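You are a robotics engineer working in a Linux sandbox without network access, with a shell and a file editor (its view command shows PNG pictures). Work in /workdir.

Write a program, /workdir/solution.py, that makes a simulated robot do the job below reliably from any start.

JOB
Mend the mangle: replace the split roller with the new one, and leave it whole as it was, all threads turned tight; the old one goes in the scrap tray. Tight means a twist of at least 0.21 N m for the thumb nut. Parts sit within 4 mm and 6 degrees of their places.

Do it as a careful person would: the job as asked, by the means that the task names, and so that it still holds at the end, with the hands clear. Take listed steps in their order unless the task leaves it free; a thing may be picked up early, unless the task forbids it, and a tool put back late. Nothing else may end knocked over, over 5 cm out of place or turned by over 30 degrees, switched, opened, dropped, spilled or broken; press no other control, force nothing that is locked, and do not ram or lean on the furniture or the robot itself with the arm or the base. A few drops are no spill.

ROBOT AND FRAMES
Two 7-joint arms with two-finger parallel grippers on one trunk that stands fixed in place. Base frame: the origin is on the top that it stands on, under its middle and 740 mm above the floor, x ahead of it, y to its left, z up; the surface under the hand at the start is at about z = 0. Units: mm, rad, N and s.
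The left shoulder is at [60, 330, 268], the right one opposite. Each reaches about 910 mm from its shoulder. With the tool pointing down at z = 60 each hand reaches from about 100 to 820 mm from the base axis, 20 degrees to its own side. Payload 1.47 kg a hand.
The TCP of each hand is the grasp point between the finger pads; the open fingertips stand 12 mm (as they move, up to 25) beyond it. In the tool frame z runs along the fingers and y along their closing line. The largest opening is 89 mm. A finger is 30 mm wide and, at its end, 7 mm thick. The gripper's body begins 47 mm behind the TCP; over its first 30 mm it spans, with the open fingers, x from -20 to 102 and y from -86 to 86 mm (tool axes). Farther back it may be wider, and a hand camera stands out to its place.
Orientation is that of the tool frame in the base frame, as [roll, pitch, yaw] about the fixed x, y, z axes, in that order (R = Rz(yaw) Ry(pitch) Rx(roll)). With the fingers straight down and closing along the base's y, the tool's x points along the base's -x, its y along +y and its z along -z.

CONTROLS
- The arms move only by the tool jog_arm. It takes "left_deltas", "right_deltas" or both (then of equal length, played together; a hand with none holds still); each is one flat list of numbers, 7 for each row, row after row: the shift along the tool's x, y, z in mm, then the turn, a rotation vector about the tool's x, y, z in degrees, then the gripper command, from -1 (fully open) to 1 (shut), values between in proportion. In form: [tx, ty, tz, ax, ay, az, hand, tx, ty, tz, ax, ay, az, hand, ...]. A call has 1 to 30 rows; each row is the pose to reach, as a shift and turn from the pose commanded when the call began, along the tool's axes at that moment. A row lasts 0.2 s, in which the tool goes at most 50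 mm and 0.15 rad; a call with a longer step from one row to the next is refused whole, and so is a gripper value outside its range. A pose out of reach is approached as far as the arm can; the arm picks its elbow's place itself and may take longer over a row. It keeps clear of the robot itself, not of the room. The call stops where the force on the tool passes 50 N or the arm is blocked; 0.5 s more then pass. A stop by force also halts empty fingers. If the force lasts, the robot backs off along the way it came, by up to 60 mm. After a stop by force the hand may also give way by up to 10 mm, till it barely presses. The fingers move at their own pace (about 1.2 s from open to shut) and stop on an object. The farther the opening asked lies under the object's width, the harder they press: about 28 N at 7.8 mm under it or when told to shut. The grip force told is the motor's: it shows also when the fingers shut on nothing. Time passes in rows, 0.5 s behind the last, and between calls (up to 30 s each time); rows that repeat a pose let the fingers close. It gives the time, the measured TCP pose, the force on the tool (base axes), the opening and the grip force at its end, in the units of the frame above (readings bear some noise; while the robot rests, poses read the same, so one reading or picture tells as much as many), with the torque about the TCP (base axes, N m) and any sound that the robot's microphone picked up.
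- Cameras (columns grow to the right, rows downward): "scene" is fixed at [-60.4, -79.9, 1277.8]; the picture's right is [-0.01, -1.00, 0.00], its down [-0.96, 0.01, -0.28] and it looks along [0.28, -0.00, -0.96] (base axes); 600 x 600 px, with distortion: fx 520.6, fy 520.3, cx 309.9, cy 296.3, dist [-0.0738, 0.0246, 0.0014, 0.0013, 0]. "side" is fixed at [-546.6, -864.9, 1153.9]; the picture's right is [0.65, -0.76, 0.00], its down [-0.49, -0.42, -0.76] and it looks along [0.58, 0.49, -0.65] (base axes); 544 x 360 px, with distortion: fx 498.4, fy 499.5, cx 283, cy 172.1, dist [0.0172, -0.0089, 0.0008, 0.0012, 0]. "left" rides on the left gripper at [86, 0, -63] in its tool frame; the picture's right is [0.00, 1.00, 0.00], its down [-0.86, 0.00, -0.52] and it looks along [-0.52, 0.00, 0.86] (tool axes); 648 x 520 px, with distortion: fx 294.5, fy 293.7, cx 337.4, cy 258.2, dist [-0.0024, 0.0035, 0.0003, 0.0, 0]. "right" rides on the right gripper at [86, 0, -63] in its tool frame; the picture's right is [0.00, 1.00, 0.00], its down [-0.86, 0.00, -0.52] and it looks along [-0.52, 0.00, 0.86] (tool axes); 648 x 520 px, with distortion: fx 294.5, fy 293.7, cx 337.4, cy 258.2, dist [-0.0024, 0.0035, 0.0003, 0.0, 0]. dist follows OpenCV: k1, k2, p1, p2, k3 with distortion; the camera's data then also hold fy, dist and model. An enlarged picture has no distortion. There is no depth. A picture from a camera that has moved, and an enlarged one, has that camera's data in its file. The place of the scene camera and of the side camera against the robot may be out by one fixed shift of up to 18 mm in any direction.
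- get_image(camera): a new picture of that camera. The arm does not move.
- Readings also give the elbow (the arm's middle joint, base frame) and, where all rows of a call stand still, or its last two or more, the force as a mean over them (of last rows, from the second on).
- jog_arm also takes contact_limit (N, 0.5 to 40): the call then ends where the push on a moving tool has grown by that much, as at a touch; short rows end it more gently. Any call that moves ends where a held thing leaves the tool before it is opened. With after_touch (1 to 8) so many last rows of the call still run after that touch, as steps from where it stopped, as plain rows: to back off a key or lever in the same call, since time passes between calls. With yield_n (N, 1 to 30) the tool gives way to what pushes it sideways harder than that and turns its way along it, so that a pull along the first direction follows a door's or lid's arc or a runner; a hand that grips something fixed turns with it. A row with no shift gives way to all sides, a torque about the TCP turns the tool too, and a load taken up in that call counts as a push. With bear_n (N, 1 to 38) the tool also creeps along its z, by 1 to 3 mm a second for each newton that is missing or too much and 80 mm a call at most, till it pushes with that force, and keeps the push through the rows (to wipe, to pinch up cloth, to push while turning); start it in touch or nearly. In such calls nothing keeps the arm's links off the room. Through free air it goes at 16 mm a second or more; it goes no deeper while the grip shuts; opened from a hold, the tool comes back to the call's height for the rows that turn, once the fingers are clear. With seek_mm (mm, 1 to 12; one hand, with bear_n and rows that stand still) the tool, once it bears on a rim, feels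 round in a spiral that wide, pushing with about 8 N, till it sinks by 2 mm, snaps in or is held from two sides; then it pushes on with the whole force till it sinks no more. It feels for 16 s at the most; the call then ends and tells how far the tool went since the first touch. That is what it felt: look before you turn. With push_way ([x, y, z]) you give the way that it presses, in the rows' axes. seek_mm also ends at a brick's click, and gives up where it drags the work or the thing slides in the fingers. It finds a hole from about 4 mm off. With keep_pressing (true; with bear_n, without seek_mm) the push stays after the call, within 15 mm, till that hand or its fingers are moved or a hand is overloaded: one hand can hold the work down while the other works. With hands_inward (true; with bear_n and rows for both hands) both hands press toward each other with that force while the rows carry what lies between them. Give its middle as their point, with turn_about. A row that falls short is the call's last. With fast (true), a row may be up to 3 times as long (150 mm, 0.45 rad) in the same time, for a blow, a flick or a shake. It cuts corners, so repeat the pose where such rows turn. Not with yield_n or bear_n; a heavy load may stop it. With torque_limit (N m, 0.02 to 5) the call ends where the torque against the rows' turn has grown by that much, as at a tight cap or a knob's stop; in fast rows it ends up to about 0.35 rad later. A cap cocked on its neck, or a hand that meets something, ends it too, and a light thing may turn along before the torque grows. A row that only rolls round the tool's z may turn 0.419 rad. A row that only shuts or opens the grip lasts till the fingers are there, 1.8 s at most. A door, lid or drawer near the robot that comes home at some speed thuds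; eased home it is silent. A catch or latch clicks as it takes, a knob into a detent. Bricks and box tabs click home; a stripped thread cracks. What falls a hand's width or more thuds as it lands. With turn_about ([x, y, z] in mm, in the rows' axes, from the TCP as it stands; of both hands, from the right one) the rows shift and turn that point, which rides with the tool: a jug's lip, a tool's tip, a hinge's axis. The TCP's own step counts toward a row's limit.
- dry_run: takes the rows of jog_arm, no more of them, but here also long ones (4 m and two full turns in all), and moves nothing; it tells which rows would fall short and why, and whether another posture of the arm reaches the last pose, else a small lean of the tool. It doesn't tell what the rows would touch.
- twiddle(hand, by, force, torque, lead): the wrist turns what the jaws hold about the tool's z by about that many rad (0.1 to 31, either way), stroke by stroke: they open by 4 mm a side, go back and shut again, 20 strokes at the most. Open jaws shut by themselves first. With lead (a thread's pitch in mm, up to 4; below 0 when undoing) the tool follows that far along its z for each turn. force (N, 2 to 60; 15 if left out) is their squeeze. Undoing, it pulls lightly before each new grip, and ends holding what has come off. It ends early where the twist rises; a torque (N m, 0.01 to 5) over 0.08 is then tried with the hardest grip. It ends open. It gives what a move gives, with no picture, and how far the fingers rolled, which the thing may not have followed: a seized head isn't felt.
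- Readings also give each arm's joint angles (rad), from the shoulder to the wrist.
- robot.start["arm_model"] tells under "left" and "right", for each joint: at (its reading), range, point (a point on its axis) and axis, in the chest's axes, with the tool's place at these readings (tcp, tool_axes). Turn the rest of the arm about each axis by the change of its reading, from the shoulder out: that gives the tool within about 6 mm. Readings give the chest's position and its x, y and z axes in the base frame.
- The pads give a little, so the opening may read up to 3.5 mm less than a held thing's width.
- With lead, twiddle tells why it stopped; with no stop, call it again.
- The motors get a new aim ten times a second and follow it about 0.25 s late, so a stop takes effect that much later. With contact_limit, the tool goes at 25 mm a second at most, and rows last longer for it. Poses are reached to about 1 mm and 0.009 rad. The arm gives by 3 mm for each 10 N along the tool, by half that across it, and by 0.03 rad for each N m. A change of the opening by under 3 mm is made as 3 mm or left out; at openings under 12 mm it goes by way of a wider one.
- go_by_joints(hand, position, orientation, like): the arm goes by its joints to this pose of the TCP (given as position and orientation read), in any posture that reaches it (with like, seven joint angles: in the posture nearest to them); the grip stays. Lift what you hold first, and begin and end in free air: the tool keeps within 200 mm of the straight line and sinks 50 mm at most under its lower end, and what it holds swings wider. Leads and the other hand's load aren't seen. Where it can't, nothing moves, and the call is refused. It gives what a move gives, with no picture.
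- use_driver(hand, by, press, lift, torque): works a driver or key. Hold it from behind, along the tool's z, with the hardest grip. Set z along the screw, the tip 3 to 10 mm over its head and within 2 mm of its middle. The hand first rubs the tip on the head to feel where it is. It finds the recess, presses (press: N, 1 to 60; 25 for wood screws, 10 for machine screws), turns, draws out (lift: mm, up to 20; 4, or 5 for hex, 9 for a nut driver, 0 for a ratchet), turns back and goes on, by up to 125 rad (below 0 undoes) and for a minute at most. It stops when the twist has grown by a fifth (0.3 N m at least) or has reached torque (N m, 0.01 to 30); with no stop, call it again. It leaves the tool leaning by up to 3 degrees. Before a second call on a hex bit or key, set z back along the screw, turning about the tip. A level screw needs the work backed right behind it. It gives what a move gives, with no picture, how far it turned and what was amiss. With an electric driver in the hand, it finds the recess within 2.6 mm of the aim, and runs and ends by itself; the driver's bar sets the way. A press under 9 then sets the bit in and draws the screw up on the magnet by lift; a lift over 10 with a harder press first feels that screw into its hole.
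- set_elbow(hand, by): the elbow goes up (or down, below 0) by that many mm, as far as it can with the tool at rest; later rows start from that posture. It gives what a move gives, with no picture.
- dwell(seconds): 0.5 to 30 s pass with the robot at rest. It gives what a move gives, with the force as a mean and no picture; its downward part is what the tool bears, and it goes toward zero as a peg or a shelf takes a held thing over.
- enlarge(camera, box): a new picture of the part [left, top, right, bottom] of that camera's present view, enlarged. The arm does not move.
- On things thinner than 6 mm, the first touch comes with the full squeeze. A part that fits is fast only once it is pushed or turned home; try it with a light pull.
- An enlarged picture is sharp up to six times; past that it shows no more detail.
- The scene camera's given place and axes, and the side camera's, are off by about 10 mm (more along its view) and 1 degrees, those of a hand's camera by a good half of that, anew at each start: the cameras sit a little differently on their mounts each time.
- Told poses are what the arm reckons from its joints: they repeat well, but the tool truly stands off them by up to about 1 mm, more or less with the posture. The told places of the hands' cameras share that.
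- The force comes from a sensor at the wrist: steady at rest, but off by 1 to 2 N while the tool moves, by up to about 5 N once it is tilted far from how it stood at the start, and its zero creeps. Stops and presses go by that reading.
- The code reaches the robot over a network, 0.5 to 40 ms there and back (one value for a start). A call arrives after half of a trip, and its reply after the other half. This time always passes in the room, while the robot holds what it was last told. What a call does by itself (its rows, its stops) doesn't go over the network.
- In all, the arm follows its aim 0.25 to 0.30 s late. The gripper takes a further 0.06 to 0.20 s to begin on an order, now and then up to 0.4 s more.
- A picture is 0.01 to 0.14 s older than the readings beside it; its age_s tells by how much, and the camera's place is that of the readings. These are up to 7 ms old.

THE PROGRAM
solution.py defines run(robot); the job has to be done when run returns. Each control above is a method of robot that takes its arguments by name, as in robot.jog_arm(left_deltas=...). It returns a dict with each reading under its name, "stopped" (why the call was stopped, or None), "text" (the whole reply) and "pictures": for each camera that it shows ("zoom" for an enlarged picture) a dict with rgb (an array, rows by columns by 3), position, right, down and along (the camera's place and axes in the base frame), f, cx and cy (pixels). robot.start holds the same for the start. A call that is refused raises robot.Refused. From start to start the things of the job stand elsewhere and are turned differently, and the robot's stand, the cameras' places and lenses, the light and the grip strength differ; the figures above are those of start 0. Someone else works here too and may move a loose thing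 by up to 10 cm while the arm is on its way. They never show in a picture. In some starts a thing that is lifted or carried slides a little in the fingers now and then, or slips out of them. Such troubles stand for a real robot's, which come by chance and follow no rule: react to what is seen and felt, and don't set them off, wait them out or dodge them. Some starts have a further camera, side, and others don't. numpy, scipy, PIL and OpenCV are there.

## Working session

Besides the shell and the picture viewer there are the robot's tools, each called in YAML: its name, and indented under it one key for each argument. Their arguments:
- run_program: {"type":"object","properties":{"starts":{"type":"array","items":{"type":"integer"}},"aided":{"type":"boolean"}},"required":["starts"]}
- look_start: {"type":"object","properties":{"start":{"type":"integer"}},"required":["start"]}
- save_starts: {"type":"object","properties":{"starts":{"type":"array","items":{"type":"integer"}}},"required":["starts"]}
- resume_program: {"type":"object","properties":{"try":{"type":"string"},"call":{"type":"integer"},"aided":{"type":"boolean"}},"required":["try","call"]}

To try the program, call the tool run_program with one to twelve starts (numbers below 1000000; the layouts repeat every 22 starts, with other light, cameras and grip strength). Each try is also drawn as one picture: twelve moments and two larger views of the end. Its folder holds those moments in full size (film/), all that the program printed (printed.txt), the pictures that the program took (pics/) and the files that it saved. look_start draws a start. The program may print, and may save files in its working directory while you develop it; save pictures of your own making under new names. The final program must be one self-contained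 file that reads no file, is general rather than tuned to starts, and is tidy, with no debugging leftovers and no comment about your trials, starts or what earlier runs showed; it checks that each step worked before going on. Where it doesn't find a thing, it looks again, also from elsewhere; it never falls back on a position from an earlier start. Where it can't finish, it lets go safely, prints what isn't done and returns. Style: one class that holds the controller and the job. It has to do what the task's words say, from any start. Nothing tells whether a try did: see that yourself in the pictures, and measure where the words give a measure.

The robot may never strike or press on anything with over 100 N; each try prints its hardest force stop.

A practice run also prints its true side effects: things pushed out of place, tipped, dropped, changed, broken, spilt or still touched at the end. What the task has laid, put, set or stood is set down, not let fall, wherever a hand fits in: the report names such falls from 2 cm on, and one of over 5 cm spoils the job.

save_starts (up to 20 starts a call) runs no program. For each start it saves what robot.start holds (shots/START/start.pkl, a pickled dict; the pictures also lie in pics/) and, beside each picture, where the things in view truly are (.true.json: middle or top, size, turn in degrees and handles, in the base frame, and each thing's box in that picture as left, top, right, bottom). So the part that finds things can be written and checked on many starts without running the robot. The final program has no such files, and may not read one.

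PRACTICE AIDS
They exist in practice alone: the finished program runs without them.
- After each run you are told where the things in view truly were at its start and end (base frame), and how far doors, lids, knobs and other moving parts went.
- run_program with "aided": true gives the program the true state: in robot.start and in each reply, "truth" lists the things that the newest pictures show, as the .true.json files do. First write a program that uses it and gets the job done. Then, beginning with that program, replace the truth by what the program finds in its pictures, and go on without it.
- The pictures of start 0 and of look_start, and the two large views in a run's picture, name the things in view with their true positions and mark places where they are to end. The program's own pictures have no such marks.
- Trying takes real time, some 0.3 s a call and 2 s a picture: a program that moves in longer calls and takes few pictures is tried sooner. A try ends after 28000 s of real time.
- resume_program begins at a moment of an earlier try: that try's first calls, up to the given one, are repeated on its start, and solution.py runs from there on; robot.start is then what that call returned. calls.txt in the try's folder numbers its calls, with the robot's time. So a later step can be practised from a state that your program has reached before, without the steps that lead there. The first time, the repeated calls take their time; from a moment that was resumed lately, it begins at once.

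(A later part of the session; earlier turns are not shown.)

```bash
cd /workdir; awk '/^123 /,/^212 /' runs/014_start4/log.txt | cut -c1-260 | grep -v "truth" ; cat /tmp/sweepA.txt
```

```text
123 t291 L jog_ let_go>move 3r [-0.3, -0.0, -80.0, 0.0, 0.0, 0.0]  -> [399.6, 227.3, 135.8] (-0.4 0.3 -152.2) F[-0.5, -0.1, 0.4] T[0.02, -0.07, 0.0] w40.7 
##### Done: take off the first bearing block.
124 t295 L jog_ approach>go 15r [337.1, -150.8, -137.1, 0.5, 0.1, 29.4]  -> [172.0, -65.7, 270.6] (0.3 0.0 178.6) F[-0.7, -0.3, 0.1] T[0.04, -0.1, 0.0] w40.7 
125 t0 L get_ approach>look 
      fit measure_mangle FRAME [125] (174.6 55.9 0.1 | 0.0 -0.2 88.4) moved [0.64 0.48 0.07] [ 0.05 -0.19  0.03] share 0.79 n 700
      mangle (175.0 55.3 -0.0 | 0.0 -0.0 88.3) seen (174.7 55.9 0.0 | 0.0 -0.2 88.3) mount [ 2.55  3.79 -6.41] [-0.23  0.58 -0.36]
126 t0 L dry_ approach>in_reach 3 rows ok
127 t296 L jog_ take>move 2r [0.5, 0.6, 34.8, -0.2, 0.0, 0.1]  -> [172.3, -64.5, 235.6] (-0.2 0.0 178.7) F[-0.7, -0.2, 0.1] T[0.03, -0.11, 0.0] w40.7 
128 t298 L jog_ take>move 10r [0.3, -0.1, 46.0, 0.0, 0.0, 0.1] {'contact_limit': 5} -> [172.3, -64.8, 189.4] (-0.2 0.0 178.7) F[-0.6, -0.4, 0.3] T[0.07, -0.09, 0.0] w40.7 
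129 t300 L jog_ take>grip 1r [0.0, 0.0, 0.0, 0.0, 0.0, 0.0]  -> [172.4, -64.7, 189.4] (-0.3 0.0 178.7) F[-0.49, -0.46, 0.39] T[0.07, -0.07, 0.0] w29.3 
130 t303 L jog_ rise>move 15r [0.0, 0.3, -73.6, 0.0, 0.0, 0.0] {'contact_limit': 9.3} -> [171.7, -64.7, 262.6] (-0.2 0.0 178.7) F[-0.4, -0.1, -1.4] T[0.03, -0.07, 0.0] w29.3 
131 t304 L jog_ rise>move 2r [0.0, 0.2, -47.4, 0.0, 0.0, 0.0]  -> [172.2, -64.6, 309.8] (-0.3 0.0 178.7) F[-0.5, -0.5, -1.1] T[0.08, -0.08, 0.0] w29.3 
132 t307 L jog_ carry>go 11r [-180.6, -15.6, 194.0, 0.2, -0.0, 0.2]  -> [352.4, -84.3, 116.2] (0.3 -0.1 178.3) F[-0.5, -0.4, -0.9] T[0.07, -0.08, -0.01] w29.3 
133 t0 L get_ carry>look 
      fit measure_load BLOCK [133] (352.4 -84.7 60.4 | -0.4 -0.6 -91.5) moved [0.19 0.09 0.24] [-0.32 -0.31  0.16] share 0.88 n 120
      fit measure_load BLOCK [133] (352.4 -84.7 60.3 | -0.7 -0.6 -91.5) moved [0.19 0.1  0.12] [-0.54 -0.3   0.15] share 0.87 n 119
134 t308 L jog_ set_down>move 3r [0.7, 0.1, 48.4, -0.4, -0.3, 0.2]  -> [351.3, -85.2, 67.6] (-0.2 0.5 178.3) F[-0.6, -0.5, -0.8] T[0.08, -0.09, 0.0] w29.3 
135 t311 L jog_ set_down>lower 12r [0.0, 0.3, 17.9, -0.0, 0.0, 0.0] {'contact_limit': 3} -> [352.0, -84.2, 54.8] (-0.2 0.5 178.3) F[-0.4, -0.4, 0.4] T[0.08, -0.06, 0.0] w29.3 STOP 11
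136 t312 L jog_ let_go>grip 1r [0.0, 0.0, 0.0, 0.0, 0.0, 0.0]  -> [352.0, -84.2, 54.8] (-0.2 0.5 178.3) F[-0.45, -0.4, 0.25] T[0.07, -0.08, 0.0] w40.7 
137 t313 L jog_ let_go>move 3r [-0.7, 0.0, -80.0, 0.0, 0.0, 0.0]  -> [351.2, -84.3, 134.3] (-0.1 0.5 178.3) F[-0.6, -0.3, -0.1] T[0.06, -0.1, 0.01] w40.7 
##### Done: take off the second bearing block.
138 t317 L jog_ approach>go 14r [180.0, 134.6, -87.2, -0.3, 0.5, -90.0]  -> [175.8, 55.5, 221.0] (-0.2 -0.1 -91.7) F[-0.4, -0.5, 0.2] T[0.08, -0.07, 0.0] w55.7 
139 t0 L get_ approach>look 
      fit measure_mangle FRAME [139] (175.2 54.9 -0.1 | -0.1 0.1 88.3) moved [-0.36 -0.21 -0.12] [-0.06  0.14  0.03] share 0.91 n 613
      mangle (175.0 55.3 -0.0 | 0.0 -0.0 88.3) seen (175.2 54.9 -0.1 | -0.0 0.1 88.3) mount [ 2.54  3.78 -6.44] [-0.24  0.58 -0.36]
140 t0 L dry_ approach>in_reach 3 rows ok
141 t318 L jog_ take>move 2r [0.2, 0.5, 32.4, 0.1, 0.1, -0.0]  -> [175.5, 55.8, 189.0] (-0.3 0.0 -91.8) F[-0.5, -0.2, 0.4] T[0.05, -0.08, 0.01] w55.7 
142 t320 L jog_ take>move 10r [0.1, 0.1, 48.2, 0.1, 0.0, -0.0] {'contact_limit': 5} -> [175.3, 55.2, 141.0] (-0.3 0.0 -91.8) F[-0.4, -0.4, 0.5] T[0.07, -0.06, 0.01] w55.7 
143 t322 L jog_ take>grip 1r [0.0, 0.0, 0.0, 0.0, 0.0, 0.0]  -> [175.0, 55.3, 140.7] (-0.3 0.0 -91.8) F[-0.75, -0.41, 0.59] T[0.15, 0.0, 0.04] w43.6 
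144 t326 L jog_ rise>move 17r [0.1, 0.1, -84.3, 0.0, 0.0, 0.0] {'contact_limit': 14.0} -> [175.0, 55.7, 225.1] (-0.2 0.0 -91.8) F[-0.4, -0.4, -5.3] T[0.06, -0.06, 0.0] w43.6 
145 t327 L jog_ rise>move 3r [0.1, 0.1, -62.9, 0.0, 0.0, 0.0]  -> [175.4, 55.9, 288.4] (-0.3 0.0 -91.8) F[-0.5, -0.2, -5.4] T[0.04, -0.08, 0.0] w43.6 
146 t330 L jog_ carry>go 12r [-303.5, -103.6, 119.6, 0.1, -0.1, 68.1]  -> [288.1, 355.1, 167.8] (0.0 -0.1 -159.9) F[-0.5, -0.2, -5.4] T[0.03, -0.07, 0.0] w43.6 
147 t0 L get_ carry>look 
      fit measure_load ROLLER [147] (288.2 355.1 155.6 | -0.0 0.2 20.2) moved [ 0.08 -0.03 -0.16] [-0.    0.1   0.09] share 0.93 n 96
      fit measure_load ROLLER [147] (289.2 355.4 155.6 | -0.0 0.2 20.2) moved [ 1.15 -0.04 -0.2 ] [0.   0.09 0.09] share 0.91 n 98
      fit find TRAY [147] (297.3 431.7 -0.0 | 0.0 -0.0 20.3) moved [ 0.29 -6.96 -0.  ] [-0.   -0.    0.18] share 0.97 n 71
      fit find TRAY [147] (304.5 434.4 -0.0 | 0.0 0.0 20.3) moved [-6.01 -8.03 -0.  ] [ 0.    0.   -3.66] share 0.97 n 70
      fit find TRAY [147] (237.9 409.7 -0.0 | 0.0 0.0 20.3) moved [ -1.3  -10.86  -0.  ] [ 0.    0.   -3.66] share 0.93 n 54
      fit measure_load ROLLER [147] (288.2 355.1 155.6 | -0.0 0.2 20.2) moved [ 0.09  0.   -0.01] [-0.    0.01  0.  ] share 0.93 n 96
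      fit measure_load ROLLER [147] (289.2 355.4 155.6 | -0.0 0.2 20.2) moved [ 1.05 -0.   -0.03] [ 0.   -0.    0.01] share 0.90 n 98
148 t333 L jog_ set_down>move 7r [-35.0, 68.6, 93.7, -0.0, -0.1, -0.1]  -> [298.3, 431.5, 74.2] (0.1 0.0 -159.9) F[-0.8, -0.2, -5.3] T[0.02, -0.1, 0.0] w43.6 
149 t337 L jog_ set_down>lower 19r [0.6, 0.3, 42.0, -0.0, -0.0, -0.0] {'contact_limit': 3} -> [297.3, 431.4, 38.4] (0.1 0.0 -159.9) F[-0.5, -0.5, -5.3] T[0.08, -0.07, 0.0] w43.6 STOP 17
150 t338 L jog_ let_go>grip 1r [0.0, 0.0, 0.0, 0.0, 0.0, 0.0]  -> [297.6, 431.6, 38.2] (0.1 0.0 -159.9) F[-0.53, -0.36, -1.01] T[0.06, -0.09, 0.0] w56.1 
151 t339 L jog_ let_go>move 3r [0.0, 0.0, -80.0, 0.0, 0.0, 0.0]  -> [296.9, 431.3, 118.5] (0.1 0.4 -159.9) F[-0.3, -0.3, 0.1] T[0.04, -0.04, 0.0] w56.1 
152 t0 L get_ set_down>look 
      fit find ROLLER [152] (297.4 431.3 26.0 | 0.0 0.1 20.2) moved [-0.08 -0.08 -0.  ] [0.   0.11 0.03] share 0.86 n 173
      fit find ROLLER [152] (294.8 477.6 24.6 | 0.1 -4.2 19.8) moved [-3.16 -0.61 -5.4 ] [-0.   -4.16 -4.22] share 0.38 n 162
      fit find ROLLER [152] (255.7 442.3 28.0 | -0.1 6.9 22.2) moved [  8.32 -11.49  -2.01] [ 0.    6.94 -1.82] share 0.61 n 117
      fit find ROLLER [152] (330.7 397.3 32.6 | 0.0 2.2 20.0) moved [-2.03  2.6   2.58] [-0.    2.21  1.97] share 0.45 n 141
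##### Done: scrap the split roller.
153 t346 L jog_ approach>go 29r [307.2, -665.9, -7.5, -0.1, 0.5, 20.6]  -> [237.7, -299.7, 124.8] (-0.4 -0.4 179.4) F[-0.4, -0.3, 0.4] T[0.04, -0.06, 0.0] w56.1 
154 t0 L get_ approach>look 
      fit find ROLLER [154] (299.8 -299.8 33.6 | 0.0 0.2 0.0) moved [ 2.55  0.19 -0.48] [ 0.   -0.13  0.58] share 0.89 n 168
      fit find ROLLER [154] (299.9 -299.8 33.6 | 0.0 0.2 0.0) moved [2.57 6.16 3.57] [0.   0.22 0.03] share 0.89 n 168
      fit find ROLLER [154] (342.2 -299.9 32.6 | -0.0 1.5 -0.0) moved [-15.11   6.13   2.63] [-0.    1.54 -0.03] share 0.56 n 166
155 t0 L dry_ approach>in_reach 3 rows ok
156 t347 L jog_ take>move 3r [-62.5, 0.3, 31.3, 0.1, -0.1, -0.6]  -> [301.4, -299.5, 95.0] (0.2 -0.3 -180.0) F[-0.3, -0.3, 0.5] T[0.04, -0.05, 0.0] w56.1 
157 t349 L jog_ take>move 10r [0.4, -0.1, 48.5, -0.0, -0.0, 0.0] {'contact_limit': 5} -> [299.9, -299.4, 44.6] (0.1 -0.3 -180.0) F[-0.7, -0.3, 0.5] T[0.06, -0.1, 0.01] w56.1 
158 t351 L jog_ take>grip 1r [0.0, 0.0, 0.0, 0.0, 0.0, 0.0]  -> [300.0, -299.6, 44.7] (0.1 -0.3 -180.0) F[-0.54, -0.36, 0.57] T[0.03, -0.2, -0.02] w43.6 
159 t353 L jog_ rise>move 3r [0.3, -0.0, -60.0, 0.0, 0.0, 0.0]  -> [300.1, -300.3, 105.2] (0.1 -0.3 -180.0) F[-0.3, -0.7, -4.7] T[0.09, -0.04, 0.0] w43.6 
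160 t356 L jog_ carry>go 15r [51.7, 317.8, -182.9, 0.2, -0.2, -88.3]  -> [247.6, 17.8, 287.8] (0.2 0.2 -91.6) F[-0.4, -0.5, -5.3] T[0.08, -0.06, 0.0] w43.6 
161 t0 L get_ carry>look 
      fit measure_load ROLLER [161] (247.7 17.8 277.3 | -0.2 -0.4 88.4) moved [-0.04 -0.08  1.51] [ 0.01 -0.19 -0.01] share 0.97 n 94
      fit measure_load ROLLER [161] (247.7 17.3 277.3 | -0.2 -0.4 88.4) moved [-0.5  -0.08  1.53] [ 0.   -0.2  -0.01] share 0.96 n 94
      fit measure_mangle FRAME [161] (174.4 54.5 -0.3 | 0.4 0.2 88.4) moved [-0.74  0.59 -0.26] [0.38 0.19 0.07] share 0.88 n 300
      mangle (175.0 55.3 -0.0 | 0.0 -0.0 88.3) seen (174.4 54.6 -0.3 | 0.4 0.2 88.4) mount [ 2.6   3.76 -6.46] [-0.24  0.57 -0.37]
      fit measure_load ROLLER [161] (247.7 17.7 277.4 | -0.2 -0.4 88.4) moved [-0.05  0.04  0.05] [ 0.   -0.03  0.  ] share 0.97 n 94
      fit measure_load ROLLER [161] (247.7 17.3 277.3 | -0.2 -0.4 88.4) moved [-0.51  0.03  0.04] [ 0.   -0.02 -0.  ] share 0.96 n 94
162 t357 L jog_ feel_in>move 2r [-35.1, 73.8, 1.7, -0.4, 0.4, -0.1]  -> [175.8, 55.4, 286.1] (-0.1 -0.4 -91.4) F[-0.1, -0.3, -5.1] T[0.06, -0.02, 0.0] w43.6 
163 t359 L jog_ feel_in>move 5r [-0.3, -0.1, 65.0, -0.1, -0.0, 0.0]  -> [174.4, 55.6, 221.0] (-0.2 -0.3 -91.4) F[-0.4, -0.1, -5.4] T[0.03, -0.05, 0.0] w43.6 
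164 t365 L jog_ feel_in>lower 30r [-0.4, -0.8, 85.8, -0.0, 0.0, 0.0] {'contact_limit': 3} -> [175.1, 55.1, 139.3] (-0.2 -0.3 -91.5) F[-0.6, -0.4, -4.9] T[0.08, -0.05, -0.02] w43.6 STOP 29
165 t366 L jog_ let_go>grip 1r [0.0, 0.0, 0.0, 0.0, 0.0, 0.0]  -> [175.3, 54.7, 139.2] (-0.2 -0.3 -91.5) F[-0.46, -0.27, -0.9] T[0.08, -0.02, 0.0] w56.1 
166 t368 L jog_ let_go>move 3r [0.4, -0.0, -80.0, 0.0, 0.0, 0.0]  -> [175.4, 55.3, 219.7] (-0.1 -0.5 -91.4) F[-0.3, -0.4, 0.2] T[0.07, -0.05, 0.0] w56.1 
167 t0 L get_ refit>look 
      fit measure_mangle FRAME [167] (175.1 54.6 -0.0 | -0.1 0.2 88.3) moved [-0.66 -0.17 -0.  ] [-0.07  0.17 -0.02] share 0.94 n 443
      mangle (175.0 55.2 -0.0 | 0.0 -0.0 88.3) seen (175.1 54.6 0.0 | -0.1 0.2 88.3) mount [ 2.58  3.76 -6.47] [-0.25  0.57 -0.36]
      fit check_seat ROLLER [167] (175.2 54.7 128.2 | -0.1 0.2 88.5) moved [-0.3  -0.15 -0.39] [-0.02 -0.01  0.23] share 0.87 n 173
##### Done: put in the new roller.
168 t371 L jog_ approach>go 15r [134.2, -181.0, 83.7, 0.4, -0.1, -89.9]  -> [352.8, -85.4, 135.0] (-0.1 0.1 -1.7) F[-0.4, -0.4, 0.4] T[0.04, -0.07, 0.01] w41.1 
169 t0 L get_ approach>look 
      fit find BLOCK [169] (351.4 -84.6 0.0 | 0.0 0.0 -90.9) moved [ 0.41 -1.22  0.  ] [0.   0.   0.59] share 0.85 n 203
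      fit find BLOCK [169] (351.3 -85.0 0.0 | -0.0 -0.0 89.5) moved [-0.8   4.33  0.  ] [-0.   -0.   -0.51] share 0.76 n 203
      fit find BLOCK [169] (351.4 -84.6 0.0 | 0.0 0.0 -90.9) moved [ 0.38 -4.22  0.  ] [ 0.    0.   -0.95] share 0.85 n 203
170 t0 L dry_ approach>in_reach 3 rows ok
171 t372 L jog_ take>move 2r [-1.4, -0.4, 33.3, 0.0, 0.0, -0.6]  -> [350.9, -83.8, 101.9] (-0.1 0.0 -1.2) F[-0.4, -0.5, 0.4] T[0.06, -0.06, 0.01] w41.1 
172 t375 L jog_ take>move 10r [0.2, 0.2, 46.0, 0.0, 0.0, -0.1] {'contact_limit': 5} -> [351.1, -84.5, 56.0] (-0.1 0.0 -1.2) F[-0.3, -0.3, 0.3] T[0.05, -0.05, 0.0] w41.1 
173 t376 L jog_ take>grip 1r [0.0, 0.0, 0.0, 0.0, 0.0, 0.0]  -> [351.1, -84.5, 56.0] (-0.1 0.0 -1.2) F[-0.45, -0.22, 0.3] T[0.04, -0.05, 0.0] w0.0 
##### Trying again: the fingers missed the second bearing block.
174 t378 L jog_ back_off>grip 1r [0.0, 0.0, 0.0, 0.0, 0.0, 0.0]  -> [351.1, -84.5, 55.9] (-0.1 0.0 -1.2) F[-0.46, -0.2, 0.34] T[0.05, -0.06, 0.0] w41.1 
175 t379 L jog_ back_off>move 2r [-0.0, 0.0, -50.0, 0.0, 0.0, 0.0]  -> [350.9, -84.2, 106.2] (-0.1 0.0 -1.2) F[-0.4, -0.1, 0.1] T[0.01, -0.06, 0.0] w41.1 
176 t380 L jog_ approach>go 3r [0.3, 0.2, -29.9, 0.1, 0.0, -0.2]  -> [351.8, -84.7, 136.4] (0.0 0.2 -0.6) F[-0.5, -0.4, 0.2] T[0.06, -0.06, 0.0] w41.1 
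177 t0 L get_ approach>look 
      fit find BLOCK [177] (352.3 -85.2 0.0 | 0.0 0.0 -93.1) moved [ 0.55  0.99 -0.  ] [-0.    0.   -2.12] share 0.00 n 202
      fit find BLOCK [177] (306.7 -38.0 0.0 | -0.0 -0.0 76.7) moved [-1.44  2.64  0.  ] [ -0.    -0.   -13.35] share 0.55 n 157
      fit find BLOCK [177] (306.5 -38.9 0.0 | 0.0 0.0 -101.2) moved [ 2.32 -2.82  0.  ] [  0.    0.  -11.2] share 0.50 n 155
178 t382 L jog_ approach>go 4r [-45.5, -45.9, 0.2, -0.0, 0.0, 12.5]  -> [306.6, -37.8, 135.8] (-0.1 0.1 -13.2) F[-0.5, -0.6, 0.3] T[0.09, -0.07, 0.0] w41.1 
179 t0 L get_ approach>look 
      fit find BLOCK [179] (304.7 -36.7 0.0 | -0.0 -0.0 81.0) moved [ 0.78  2.27 -0.  ] [-0.    0.    4.35] share 0.47 n 210
      fit find BLOCK [179] (299.5 -33.1 -0.0 | -0.0 0.0 5.0) moved [-4.17  1.96 -0.  ] [-0.    0.    5.01] share 0.40 n 229
      fit find BLOCK [179] (296.6 -35.4 0.0 | -0.0 0.0 -163.0) moved [7.16 0.41 0.  ] [-0.    0.   16.98] share 0.41 n 239
180 t385 L jog_ look_at>go 11r [113.3, -106.8, -204.2, 0.0, 0.0, -43.3]  -> [442.0, 39.8, 339.6] (0.0 0.1 30.1) F[-0.4, -0.5, 0.2] T[0.08, -0.07, 0.0] w41.1 
181 t0 L get_ look_at>look 
      fit find BLOCK [181] (299.0 -40.9 -0.0 | -0.0 -0.0 76.1) moved [-4.54  6.86  0.  ] [ 0.    0.   -0.51] share 0.37 n 242
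      fit find BLOCK [181] (300.7 -29.4 0.0 | -0.0 -0.0 -17.3) moved [-8.09  2.24  0.  ] [-0.   -0.    0.65] share 0.55 n 244
      fit find BLOCK [181] (301.2 -29.0 0.0 | 0.0 0.0 166.1) moved [ 7.75 -2.76  0.  ] [0.   0.   4.11] share 0.57 n 250
      fit find BLOCK [181] (422.0 -266.8 -0.0 | -0.0 -0.0 20.1) moved [ 0.23  1.18 -0.  ] [-0.   -0.   20.13] share 0.39 n 235
      fit find BLOCK [181] (419.2 -266.8 -0.0 | 0.0 0.0 -169.0) moved [ 2.48 -1.23 -0.  ] [ 0.    0.   10.95] share 0.39 n 237
      fit find BLOCK [181] (171.1 -121.5 -0.0 | -0.0 0.0 92.0) moved [-0.48 -7.37 -0.  ] [-0.   -0.    1.99] share 0.45 n 233
      fit find BLOCK [181] (172.7 -119.5 -0.0 | -0.0 -0.0 -82.7) moved [-1.49  8.97 -0.  ] [-0.  -0.   7.3] share 0.42 n 236
182 t392 L jog_ look_at>go 30r [-233.9, -135.2, -0.2, 0.1, -0.0, 240.0]  -> [171.6, 39.5, 340.5] (-0.1 0.1 150.1) F[-0.2, -0.2, 0.3] T[0.04, -0.03, 0.0] w41.1 
183 t393 L jog_ look_at>go 1r [0.0, 0.3, 0.4, 0.0, 0.0, 0.0]  -> [171.7, 39.3, 340.3] (-0.1 0.1 150.1) F[-0.3, -0.3, 0.5] T[0.05, -0.05, 0.01] w41.1 
184 t0 L get_ look_at>look 
      fit find BLOCK [184, 181] (302.6 -41.1 -0.0 | -0.0 -0.0 60.9) moved [-3.89  3.27 -0.  ] [ -0.   -0.  -15.8] share 0.30 n 442
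      fit find BLOCK [181, 184] (269.3 -27.1 0.0 | -0.0 -0.0 -12.3) moved [-2.38  0.88  0.  ] [ -0.    -0.   -12.29] share 0.44 n 481
      fit find BLOCK [181, 184] (272.2 -27.6 -0.0 | 0.0 -0.0 171.2) moved [-0.44 -0.43 -0.  ] [ 0.   -0.   -8.78] share 0.47 n 479
      fit find BLOCK [184, 181] (300.6 -29.6 -0.0 | -0.0 -0.0 -14.3) moved [-8.13  1.97 -0.  ] [-0.   -0.    3.69] share 0.40 n 483
      fit find BLOCK [184, 181] (303.6 -29.6 0.0 | 0.0 -0.0 155.3) moved [ 5.27 -2.95  0.  ] [ 0.   -0.   -6.65] share 0.40 n 463
      fit find BLOCK [181, 184] (104.5 -290.1 0.0 | 0.0 0.0 -84.1) moved [ 4.04 -0.97  0.  ] [  0.     0.   -18.11] share 0.37 n 183
      fit find BLOCK [181, 184] (105.3 -290.4 0.0 | 0.0 -0.0 93.4) moved [-4.68  0.35  0.  ] [  0.    -0.   -20.58] share 0.39 n 173
185 t397 cpu0.6 L jog_ look_at>go 17r [-233.6, -134.9, 0.1, -0.0, 0.0, -120.0]  -> [306.8, -194.3, 339.4] (-0.2 0.1 -90.1) F[-0.6, -0.2, 0.1] T[0.03, -0.09, 0.0] w41.1 
186 t0 L get_ look_at>look 
      fit find BLOCK [186, 181] (304.3 -32.3 0.0 | -0.0 -0.0 62.9) moved [ 4.98  3.69 -0.  ] [ -0.     0.   -13.77] share 0.37 n 487
      fit find BLOCK [181, 186] (163.1 -125.6 0.0 | 0.0 -0.0 81.8) moved [1.2  1.05 0.  ] [ 0.   -0.    9.83] share 0.35 n 477
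      fit find BLOCK [181, 186] (164.6 -120.1 -0.0 | -0.0 0.0 -150.1) moved [-6.9  -1.32 -0.  ] [ -0.     0.   -42.06] share 0.40 n 424
      fit find BLOCK [184, 186] (100.5 -290.8 -0.0 | 0.0 -0.0 121.3) moved [-1.29  1.16 -0.  ] [ 0.   -0.   -4.73] share 0.33 n 327
      fit find BLOCK [184, 186] (100.4 -290.6 0.0 | -0.0 -0.0 -58.5) moved [ 1.14 -1.17  0.  ] [-0.   -0.   -4.46] share 0.32 n 330
      fit find BLOCK [184, 181] (298.9 -33.2 -0.0 | -0.0 -0.0 0.5) moved [-5.84 -1.   -0.  ] [-0.   -0.   18.51] share 0.35 n 483
      fit find BLOCK [184, 181] (297.7 -39.5 0.0 | 0.0 -0.0 156.8) moved [4.98 7.33 0.  ] [ 0.   -0.   -5.23] share 0.37 n 464
187 t402 cpu0.6 L jog_ look_at>go 17r [-299.1, 68.7, -90.3, 0.0, -0.0, 120.0]  -> [238.4, 104.3, 430.0] (-0.2 -0.1 149.9) F[-0.5, -0.4, 0.2] T[0.06, -0.08, 0.0] w41.1 
188 t0 L get_ look_at>look 
      fit find BLOCK [184, 186] (280.8 -28.9 -0.0 | 0.0 0.0 86.4) moved [ 1.12 -0.83 -0.  ] [ 0.    0.   -3.61] share 0.42 n 461
      fit find BLOCK [181, 184] (278.7 -28.1 0.0 | 0.0 0.0 -95.1) moved [-1.89 -1.3   0.  ] [ 0.    0.   -5.09] share 0.40 n 461
      fit find BLOCK [181, 186] (171.3 -121.3 0.0 | -0.0 0.0 86.3) moved [ 4.71 -5.33  0.  ] [-0.    0.   -3.71] share 0.35 n 486
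      fit find BLOCK [181, 186] (170.8 -121.5 -0.0 | 0.0 -0.0 -89.7) moved [-4.52  4.82 -0.  ] [ 0.   -0.    0.28] share 0.28 n 485
      fit find BLOCK [184, 186] (106.3 -300.5 -0.0 | -0.0 0.0 93.7) moved [ 5.54  5.74 -0.  ] [-0.    0.    3.65] share 0.28 n 287
      fit find BLOCK [184, 186] (108.6 -304.8 -0.0 | 0.0 -0.0 -130.7) moved [-1.21 -3.41 -0.  ] [  0.    -0.   -40.68] share 0.27 n 326
189 t409 cpu0.7 L jog_ step_aside>go 30r [95.6, 360.6, -19.7, 0.0, 0.1, -230.5]  -> [336.0, 465.3, 450.6] (-0.2 0.0 20.5) F[-0.5, -0.2, 0.2] T[0.04, -0.07, 0.0] w41.1 
190 t412 L jog_ step_aside>go 11r [-40.4, -137.7, 0.3, 0.0, 0.0, -79.5]  -> [249.7, 579.4, 450.2] (0.1 -0.2 99.9) F[-0.1, -0.1, 0.3] T[0.02, -0.01, 0.01] w41.1 
191 t413 R jog_ look_at>go 4r [-4.4, -80.6, 19.8, 0.0, -0.0, -10.0]  -> [331.4, -589.1, 429.6] (-0.2 -0.1 -89.7) F[-0.2, 0.0, -0.3] T[-0.02, -0.05, 0.01] w88.9 
192 t0 R get_ look_at>look 
      fit find BLOCK [181, 186] (171.3 -121.3 0.0 | -0.0 0.0 86.3) moved [ 4.71 -5.33  0.  ] [-0.    0.   -3.71] share 0.35 n 486
      fit find BLOCK [181, 186] (170.8 -121.5 -0.0 | 0.0 -0.0 -89.7) moved [-4.52  4.82 -0.  ] [ 0.   -0.    0.28] share 0.28 n 485
      fit find BLOCK [181, 184] (282.4 -26.8 -0.0 | -0.0 -0.0 8.5) moved [-3.57  9.17 -0.  ] [-0.   -0.    8.51] share 0.48 n 470
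      fit find BLOCK [181, 184] (291.5 -31.3 -0.0 | -0.0 -0.0 175.6) moved [-5.49 -4.74 -0.  ] [-0.   -0.   -4.44] share 0.42 n 481
      fit find BLOCK [192, 184] (-13.7 -328.6 0.0 | -0.0 -0.0 69.3) moved [ 1.41 -0.33  0.  ] [ -0.    -0.   -20.72] share 0.43 n 206
      fit find BLOCK [192, 184] (-10.4 -330.9 0.0 | 0.0 0.0 -92.0) moved [0.85 3.59 0.  ] [ 0.    0.   -2.01] share 0.41 n 185
193 t415 cpu0.7 R jog_ step_aside>go 4r [-9.5, 80.7, -20.1, 0.0, -0.0, 10.1]  -> [249.5, -580.0, 449.9] (0.1 -0.2 -99.8) F[0.1, 0.2, -0.4] T[-0.04, 0.0, 0.01] w88.9 
194 t416 L jog_ look_at>go 4r [-3.9, 80.8, 20.1, -0.0, -0.0, 10.0]  -> [330.2, 589.7, 429.9] (-0.1 0.0 90.1) F[-0.5, 0.1, 0.3] T[-0.01, -0.08, 0.0] w41.1 
195 t0 L get_ look_at>look 
      fit find BLOCK [181, 186] (171.3 -121.3 0.0 | -0.0 0.0 86.3) moved [ 4.71 -5.33  0.  ] [-0.    0.   -3.71] share 0.35 n 486
      fit find BLOCK [181, 186] (170.8 -121.5 -0.0 | 0.0 -0.0 -89.7) moved [-4.52  4.82 -0.  ] [ 0.   -0.    0.28] share 0.28 n 485
      fit find BLOCK [184, 186] (280.8 -28.9 -0.0 | 0.0 0.0 86.4) moved [ 1.12 -0.83 -0.  ] [ 0.    0.   -3.61] share 0.42 n 461
      fit find BLOCK [181, 184] (278.7 -28.1 0.0 | 0.0 0.0 -95.1) moved [-1.89 -1.3   0.  ] [ 0.    0.   -5.09] share 0.40 n 461
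      fit find BLOCK [192, 184] (-13.7 -328.6 0.0 | -0.0 -0.0 69.3) moved [ 1.41 -0.33  0.  ] [ -0.    -0.   -20.72] share 0.43 n 206
      fit find BLOCK [192, 184] (-10.4 -330.9 0.0 | 0.0 0.0 -92.0) moved [0.85 3.59 0.  ] [ 0.    0.   -2.01] share 0.41 n 185
196 t422 cpu0.7 L jog_ look_at>go 23r [-694.7, 1.3, -0.0, 0.0, -0.0, 120.0]  -> [331.6, -104.7, 429.6] (0.2 0.3 -30.0) F[-0.2, -0.1, 0.1] T[0.01, -0.02, -0.01] w41.1 
197 t0 L get_ look_at>look 
      fit find BLOCK [181, 186] (171.3 -121.3 0.0 | -0.0 0.0 86.3) moved [ 4.71 -5.33  0.  ] [-0.    0.   -3.71] share 0.35 n 486
      fit find BLOCK [181, 186] (170.8 -121.5 -0.0 | 0.0 -0.0 -89.7) moved [-4.52  4.82 -0.  ] [ 0.   -0.    0.28] share 0.28 n 485
      fit find BLOCK [184, 186] (280.8 -28.9 -0.0 | 0.0 0.0 86.4) moved [ 1.12 -0.83 -0.  ] [ 0.    0.   -3.61] share 0.42 n 461
      fit find BLOCK [181, 184] (278.7 -28.1 0.0 | 0.0 0.0 -95.1) moved [-1.89 -1.3   0.  ] [ 0.    0.   -5.09] share 0.40 n 461
      fit find BLOCK [192, 184] (-16.4 -328.3 0.0 | 0.0 0.0 161.2) moved [-2.6  -2.98  0.  ] [0.   0.   5.17] share 0.41 n 223
      fit find BLOCK [192, 184] (-16.0 -328.4 -0.0 | -0.0 0.0 -18.0) moved [ 2.97  3.11 -0.  ] [-0.    0.    6.02] share 0.44 n 237
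198 t424 cpu0.7 L jog_ go>go_round 1r [0.0, 0.0, 0.0, 0.0, 0.0, 0.0]  -> [331.6, -104.6, 429.5] (0.1 0.2 -29.9) F[-0.22, -0.03, 0.18] T[0.0, -0.04, -0.01] w41.1 
199 t427 L go_b go>go_round  -> [535.0, 119.7, 430.0] (-0.0 0.2 150.0) F[-0.3, -0.2, 0.0] T[0.03, -0.04, 0.0] w41.1 
200 t428 L jog_ go>go_round 2r [-36.2, 3.8, 0.1, 0.0, 0.2, 0.0]  -> [568.9, 105.2, 430.0] (0.2 -0.2 150.0) F[-0.5, 0.2, 0.2] T[-0.03, -0.06, 0.0] w41.1 
201 t0 L get_ look_at>look 
      fit find BLOCK [181, 186] (171.3 -121.3 0.0 | -0.0 0.0 86.3) moved [ 4.71 -5.33  0.  ] [-0.    0.   -3.71] share 0.35 n 486
      fit find BLOCK [181, 186] (170.8 -121.5 -0.0 | 0.0 -0.0 -89.7) moved [-4.52  4.82 -0.  ] [ 0.   -0.    0.28] share 0.28 n 485
      fit find BLOCK [184, 186] (280.8 -28.9 -0.0 | 0.0 0.0 86.4) moved [ 1.12 -0.83 -0.  ] [ 0.    0.   -3.61] share 0.42 n 461
      fit find BLOCK [181, 184] (278.7 -28.1 0.0 | 0.0 0.0 -95.1) moved [-1.89 -1.3   0.  ] [ 0.    0.   -5.09] share 0.40 n 461
      fit find BLOCK [192, 184] (-16.4 -328.3 0.0 | 0.0 0.0 161.2) moved [-2.6  -2.98  0.  ] [0.   0.   5.17] share 0.41 n 223
      fit find BLOCK [192, 184] (-16.0 -328.4 -0.0 | -0.0 0.0 -18.0) moved [ 2.97  3.11 -0.  ] [-0.    0.    6.02] share 0.44 n 237
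202 t434 cpu0.7 L jog_ step_aside>go 21r [513.4, 252.0, -19.8, -0.1, -0.0, 50.0]  -> [249.3, 579.8, 450.8] (-0.0 -0.1 100.2) F[0.0, -0.1, -0.1] T[0.02, 0.0, -0.01] w41.1 
203 t436 R jog_ look_at>go 7r [166.9, 16.2, 20.1, -0.0, -0.1, -40.0]  -> [205.0, -742.3, 429.8] (-0.1 0.2 -59.9) F[0.2, -0.1, -0.4] T[0.01, 0.02, 0.01] w88.9 
204 t0 R get_ look_at>look 
      fit find BLOCK [181, 186] (171.3 -121.3 0.0 | -0.0 0.0 86.3) moved [ 4.71 -5.33  0.  ] [-0.    0.   -3.71] share 0.35 n 486
      fit find BLOCK [181, 186] (170.8 -121.5 -0.0 | 0.0 -0.0 -89.7) moved [-4.52  4.82 -0.  ] [ 0.   -0.    0.28] share 0.28 n 485
      fit find BLOCK [184, 186] (280.8 -28.9 -0.0 | 0.0 0.0 86.4) moved [ 1.12 -0.83 -0.  ] [ 0.    0.   -3.61] share 0.42 n 461
      fit find BLOCK [181, 184] (278.7 -28.1 0.0 | 0.0 0.0 -95.1) moved [-1.89 -1.3   0.  ] [ 0.    0.   -5.09] share 0.40 n 461
      fit find BLOCK [184, 204] (-10.8 -329.9 0.0 | 0.0 -0.0 88.0) moved [ 0.09 -3.25  0.  ] [ 0.   -0.   -1.96] share 0.43 n 301
      fit find BLOCK [184, 204] (-9.6 -327.1 -0.0 | -0.0 -0.0 -91.5) moved [-2.89  4.43 -0.  ] [-0.   -0.   -1.46] share 0.50 n 262
205 t438 cpu0.7 R jog_ step_aside>go 7r [-117.7, -119.9, -20.1, 0.0, 0.0, 40.0]  -> [250.0, -579.9, 450.1] (0.1 -0.3 -99.8) F[0.4, -0.3, -0.4] T[0.03, 0.06, 0.0] w88.9 
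206 t440 L jog_ look_at>go 7r [167.1, -15.7, 20.6, -0.0, -0.0, 40.0]  -> [205.5, 741.8, 430.7] (0.0 0.0 60.1) F[-0.2, -0.4, 0.2] T[0.06, -0.02, 0.0] w41.1 
207 t0 L get_ look_at>look 
      fit find BLOCK [181, 186] (171.3 -121.3 0.0 | -0.0 0.0 86.3) moved [ 4.71 -5.33  0.  ] [-0.    0.   -3.71] share 0.35 n 486
      fit find BLOCK [181, 186] (170.8 -121.5 -0.0 | 0.0 -0.0 -89.7) moved [-4.52  4.82 -0.  ] [ 0.   -0.    0.28] share 0.28 n 485
      fit find BLOCK [184, 186] (280.8 -28.9 -0.0 | 0.0 0.0 86.4) moved [ 1.12 -0.83 -0.  ] [ 0.    0.   -3.61] share 0.42 n 461
      fit find BLOCK [181, 184] (278.7 -28.1 0.0 | 0.0 0.0 -95.1) moved [-1.89 -1.3   0.  ] [ 0.    0.   -5.09] share 0.40 n 461
      fit find BLOCK [184, 204] (-10.8 -329.9 0.0 | 0.0 -0.0 88.0) moved [ 0.09 -3.25  0.  ] [ 0.   -0.   -1.96] share 0.43 n 301
      fit find BLOCK [184, 204] (-9.6 -327.1 -0.0 | -0.0 -0.0 -91.5) moved [-2.89  4.43 -0.  ] [-0.   -0.   -1.46] share 0.50 n 262
##### Trying again: the second bearing block isn't to be seen.
208 t442 cpu0.8 L jog_ back_off>grip 1r [0.0, 0.0, 0.0, 0.0, 0.0, 0.0]  -> [205.5, 741.5, 430.8] (0.1 0.0 60.2) F[-0.26, -0.26, 0.04] T[0.04, -0.02, 0.0] w41.1 
209 t443 L jog_ back_off>move 3r [-0.0, 0.0, -50.0, 0.0, 0.0, 0.0]  -> [205.4, 741.2, 480.9] (0.0 0.0 60.2) F[-0.1, -0.3, -0.1] T[0.05, -0.01, -0.01] w41.1 
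210 t444 L jog_ go>go_round 1r [0.0, 0.0, 0.0, 0.0, 0.0, 0.0]  -> [205.7, 741.1, 480.8] (0.1 0.0 60.1) F[-0.38, -0.12, -0.1] T[0.03, -0.05, -0.01] w41.1 
211 t448 L go_b go>go_round  -> [306.5, -38.0, 370.3] (0.1 0.0 166.4) F[-0.2, -0.1, 0.4] T[0.01, -0.03, 0.0] w41.1 
212 t450 L jog_ go>go_round 7r [-0.2, 0.4, 234.3, -0.1, -0.0, -0.3]  -> [306.8, -37.6, 135.1] (-0.2 0.0 167.0) F[-0.4, 0.0, 0.1] T[0.0, -0.06, 0.0] w41.1 
== start 0: bad [] notes 0 sim 582 cpu 11 calls 282 pics 46 real 23
    160 Trying again: the new roller doesn't sit in its place.
== start 1: bad [] notes 0 sim 583 cpu 14 calls 300 pics 49 real 27
== start 2: bad [] notes 0 sim 566 cpu 11 calls 283 pics 46 real 23
== start 3: bad [] notes 0 sim 558 cpu 10 calls 276 pics 46 real 22
== start 4: bad [] notes 0 sim 565 cpu 11 calls 279 pics 46 real 22
== start 5: bad [] notes 0 sim 551 cpu 12 calls 270 pics 46 real 24
   !! call 148 t 302 right link 6 hits new by 8.0
    148 Trying again: the fingers missed the new roller.
    156 Trying again: the fingers missed the new roller.
   !! call 158 t 315 right link 6 hits new by 1.7
== start 6: bad [] notes 2 sim 563 cpu 14 calls 289 pics 48 real 26
== start 7: bad [] notes 0 sim 562 cpu 11 calls 276 pics 47 real 23
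== start 8: bad [] notes 0 sim 573 cpu 11 calls 279 pics 46 real 23
== start 9: bad [] notes 0 sim 577 cpu 11 calls 281 pics 46 real 24
   !! call 161 t 333 right link 6 hits rest by 3.0
== start 10: bad [] notes 1 sim 590 cpu 12 calls 289 pics 46 real 24
== start 11: bad [] notes 0 sim 546 cpu 10 calls 273 pics 46 real 22
   !! call 153 t 323 left link 6 hits new by 1.5
   !! call 153 t 323 left link 6 hits new by 2.0
    224 Trying again: no hand gets to the second thumb nut.
    226 Trying again: no hand gets to the second thumb nut.
    228 Trying again: no hand gets to the second thumb nut.
    230 Trying again: no hand gets to the second thumb nut.
   !! call 231 t 441 left fell short
    232 Stopped: the left arm fell short of its way. Not done: put back the second thumb nut, put back the first thumb nut.
== start 12: bad ['first thumb nut', 'second thumb nut'] notes 3 sim 448 cpu 12 calls 233 pics 40 real 19
   !! call 59 t 164 left fell short
== start 13: bad [] notes 1 sim 566 cpu 11 calls 278 pics 46 real 24
== start 14: bad [] notes 0 sim 585 cpu 12 calls 287 pics 46 real 25
== start 15: bad [] notes 0 sim 588 cpu 11 calls 287 pics 46 real 24
    140 Trying again: no hand gets to the new roller.
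    142 Trying again: no hand gets to the new roller.
    144 Trying again: no hand gets to the new roller.
    146 Trying again: no hand gets to the new roller.
    148 Trying again: no hand gets to the new roller.
    150 Trying again: no hand gets to the new roller.
    152 Trying again: no hand gets to the new roller.
    154 Stopped: the new roller couldn't be brought to its place. Not done: put in the new roller, put back the second bearing block, put back the first bearing block, put back the leaf spring, put back the top bar, put back the second thumb nut, put back the first thumb nut.
== start 16: bad ['first thumb nut', 'second thumb nut', 'top bar', 'leaf spring', 'first bearing block', 'second bearing block', 'new'] notes 0 sim 314 cpu 14 calls 155 pics 25 real 19
== start 17: bad [] notes 0 sim 567 cpu 12 calls 278 pics 46 real 25
== start 18: bad [] notes 0 sim 564 cpu 12 calls 279 pics 46 real 25
== start 19: bad [] notes 0 sim 595 cpu 12 calls 291 pics 49 real 25
== start 20: bad [] notes 0 sim 568 cpu 11 calls 276 pics 46 real 24
== start 21: bad [] notes 0 sim 571 cpu 11 calls 276 pics 46 real 23
```

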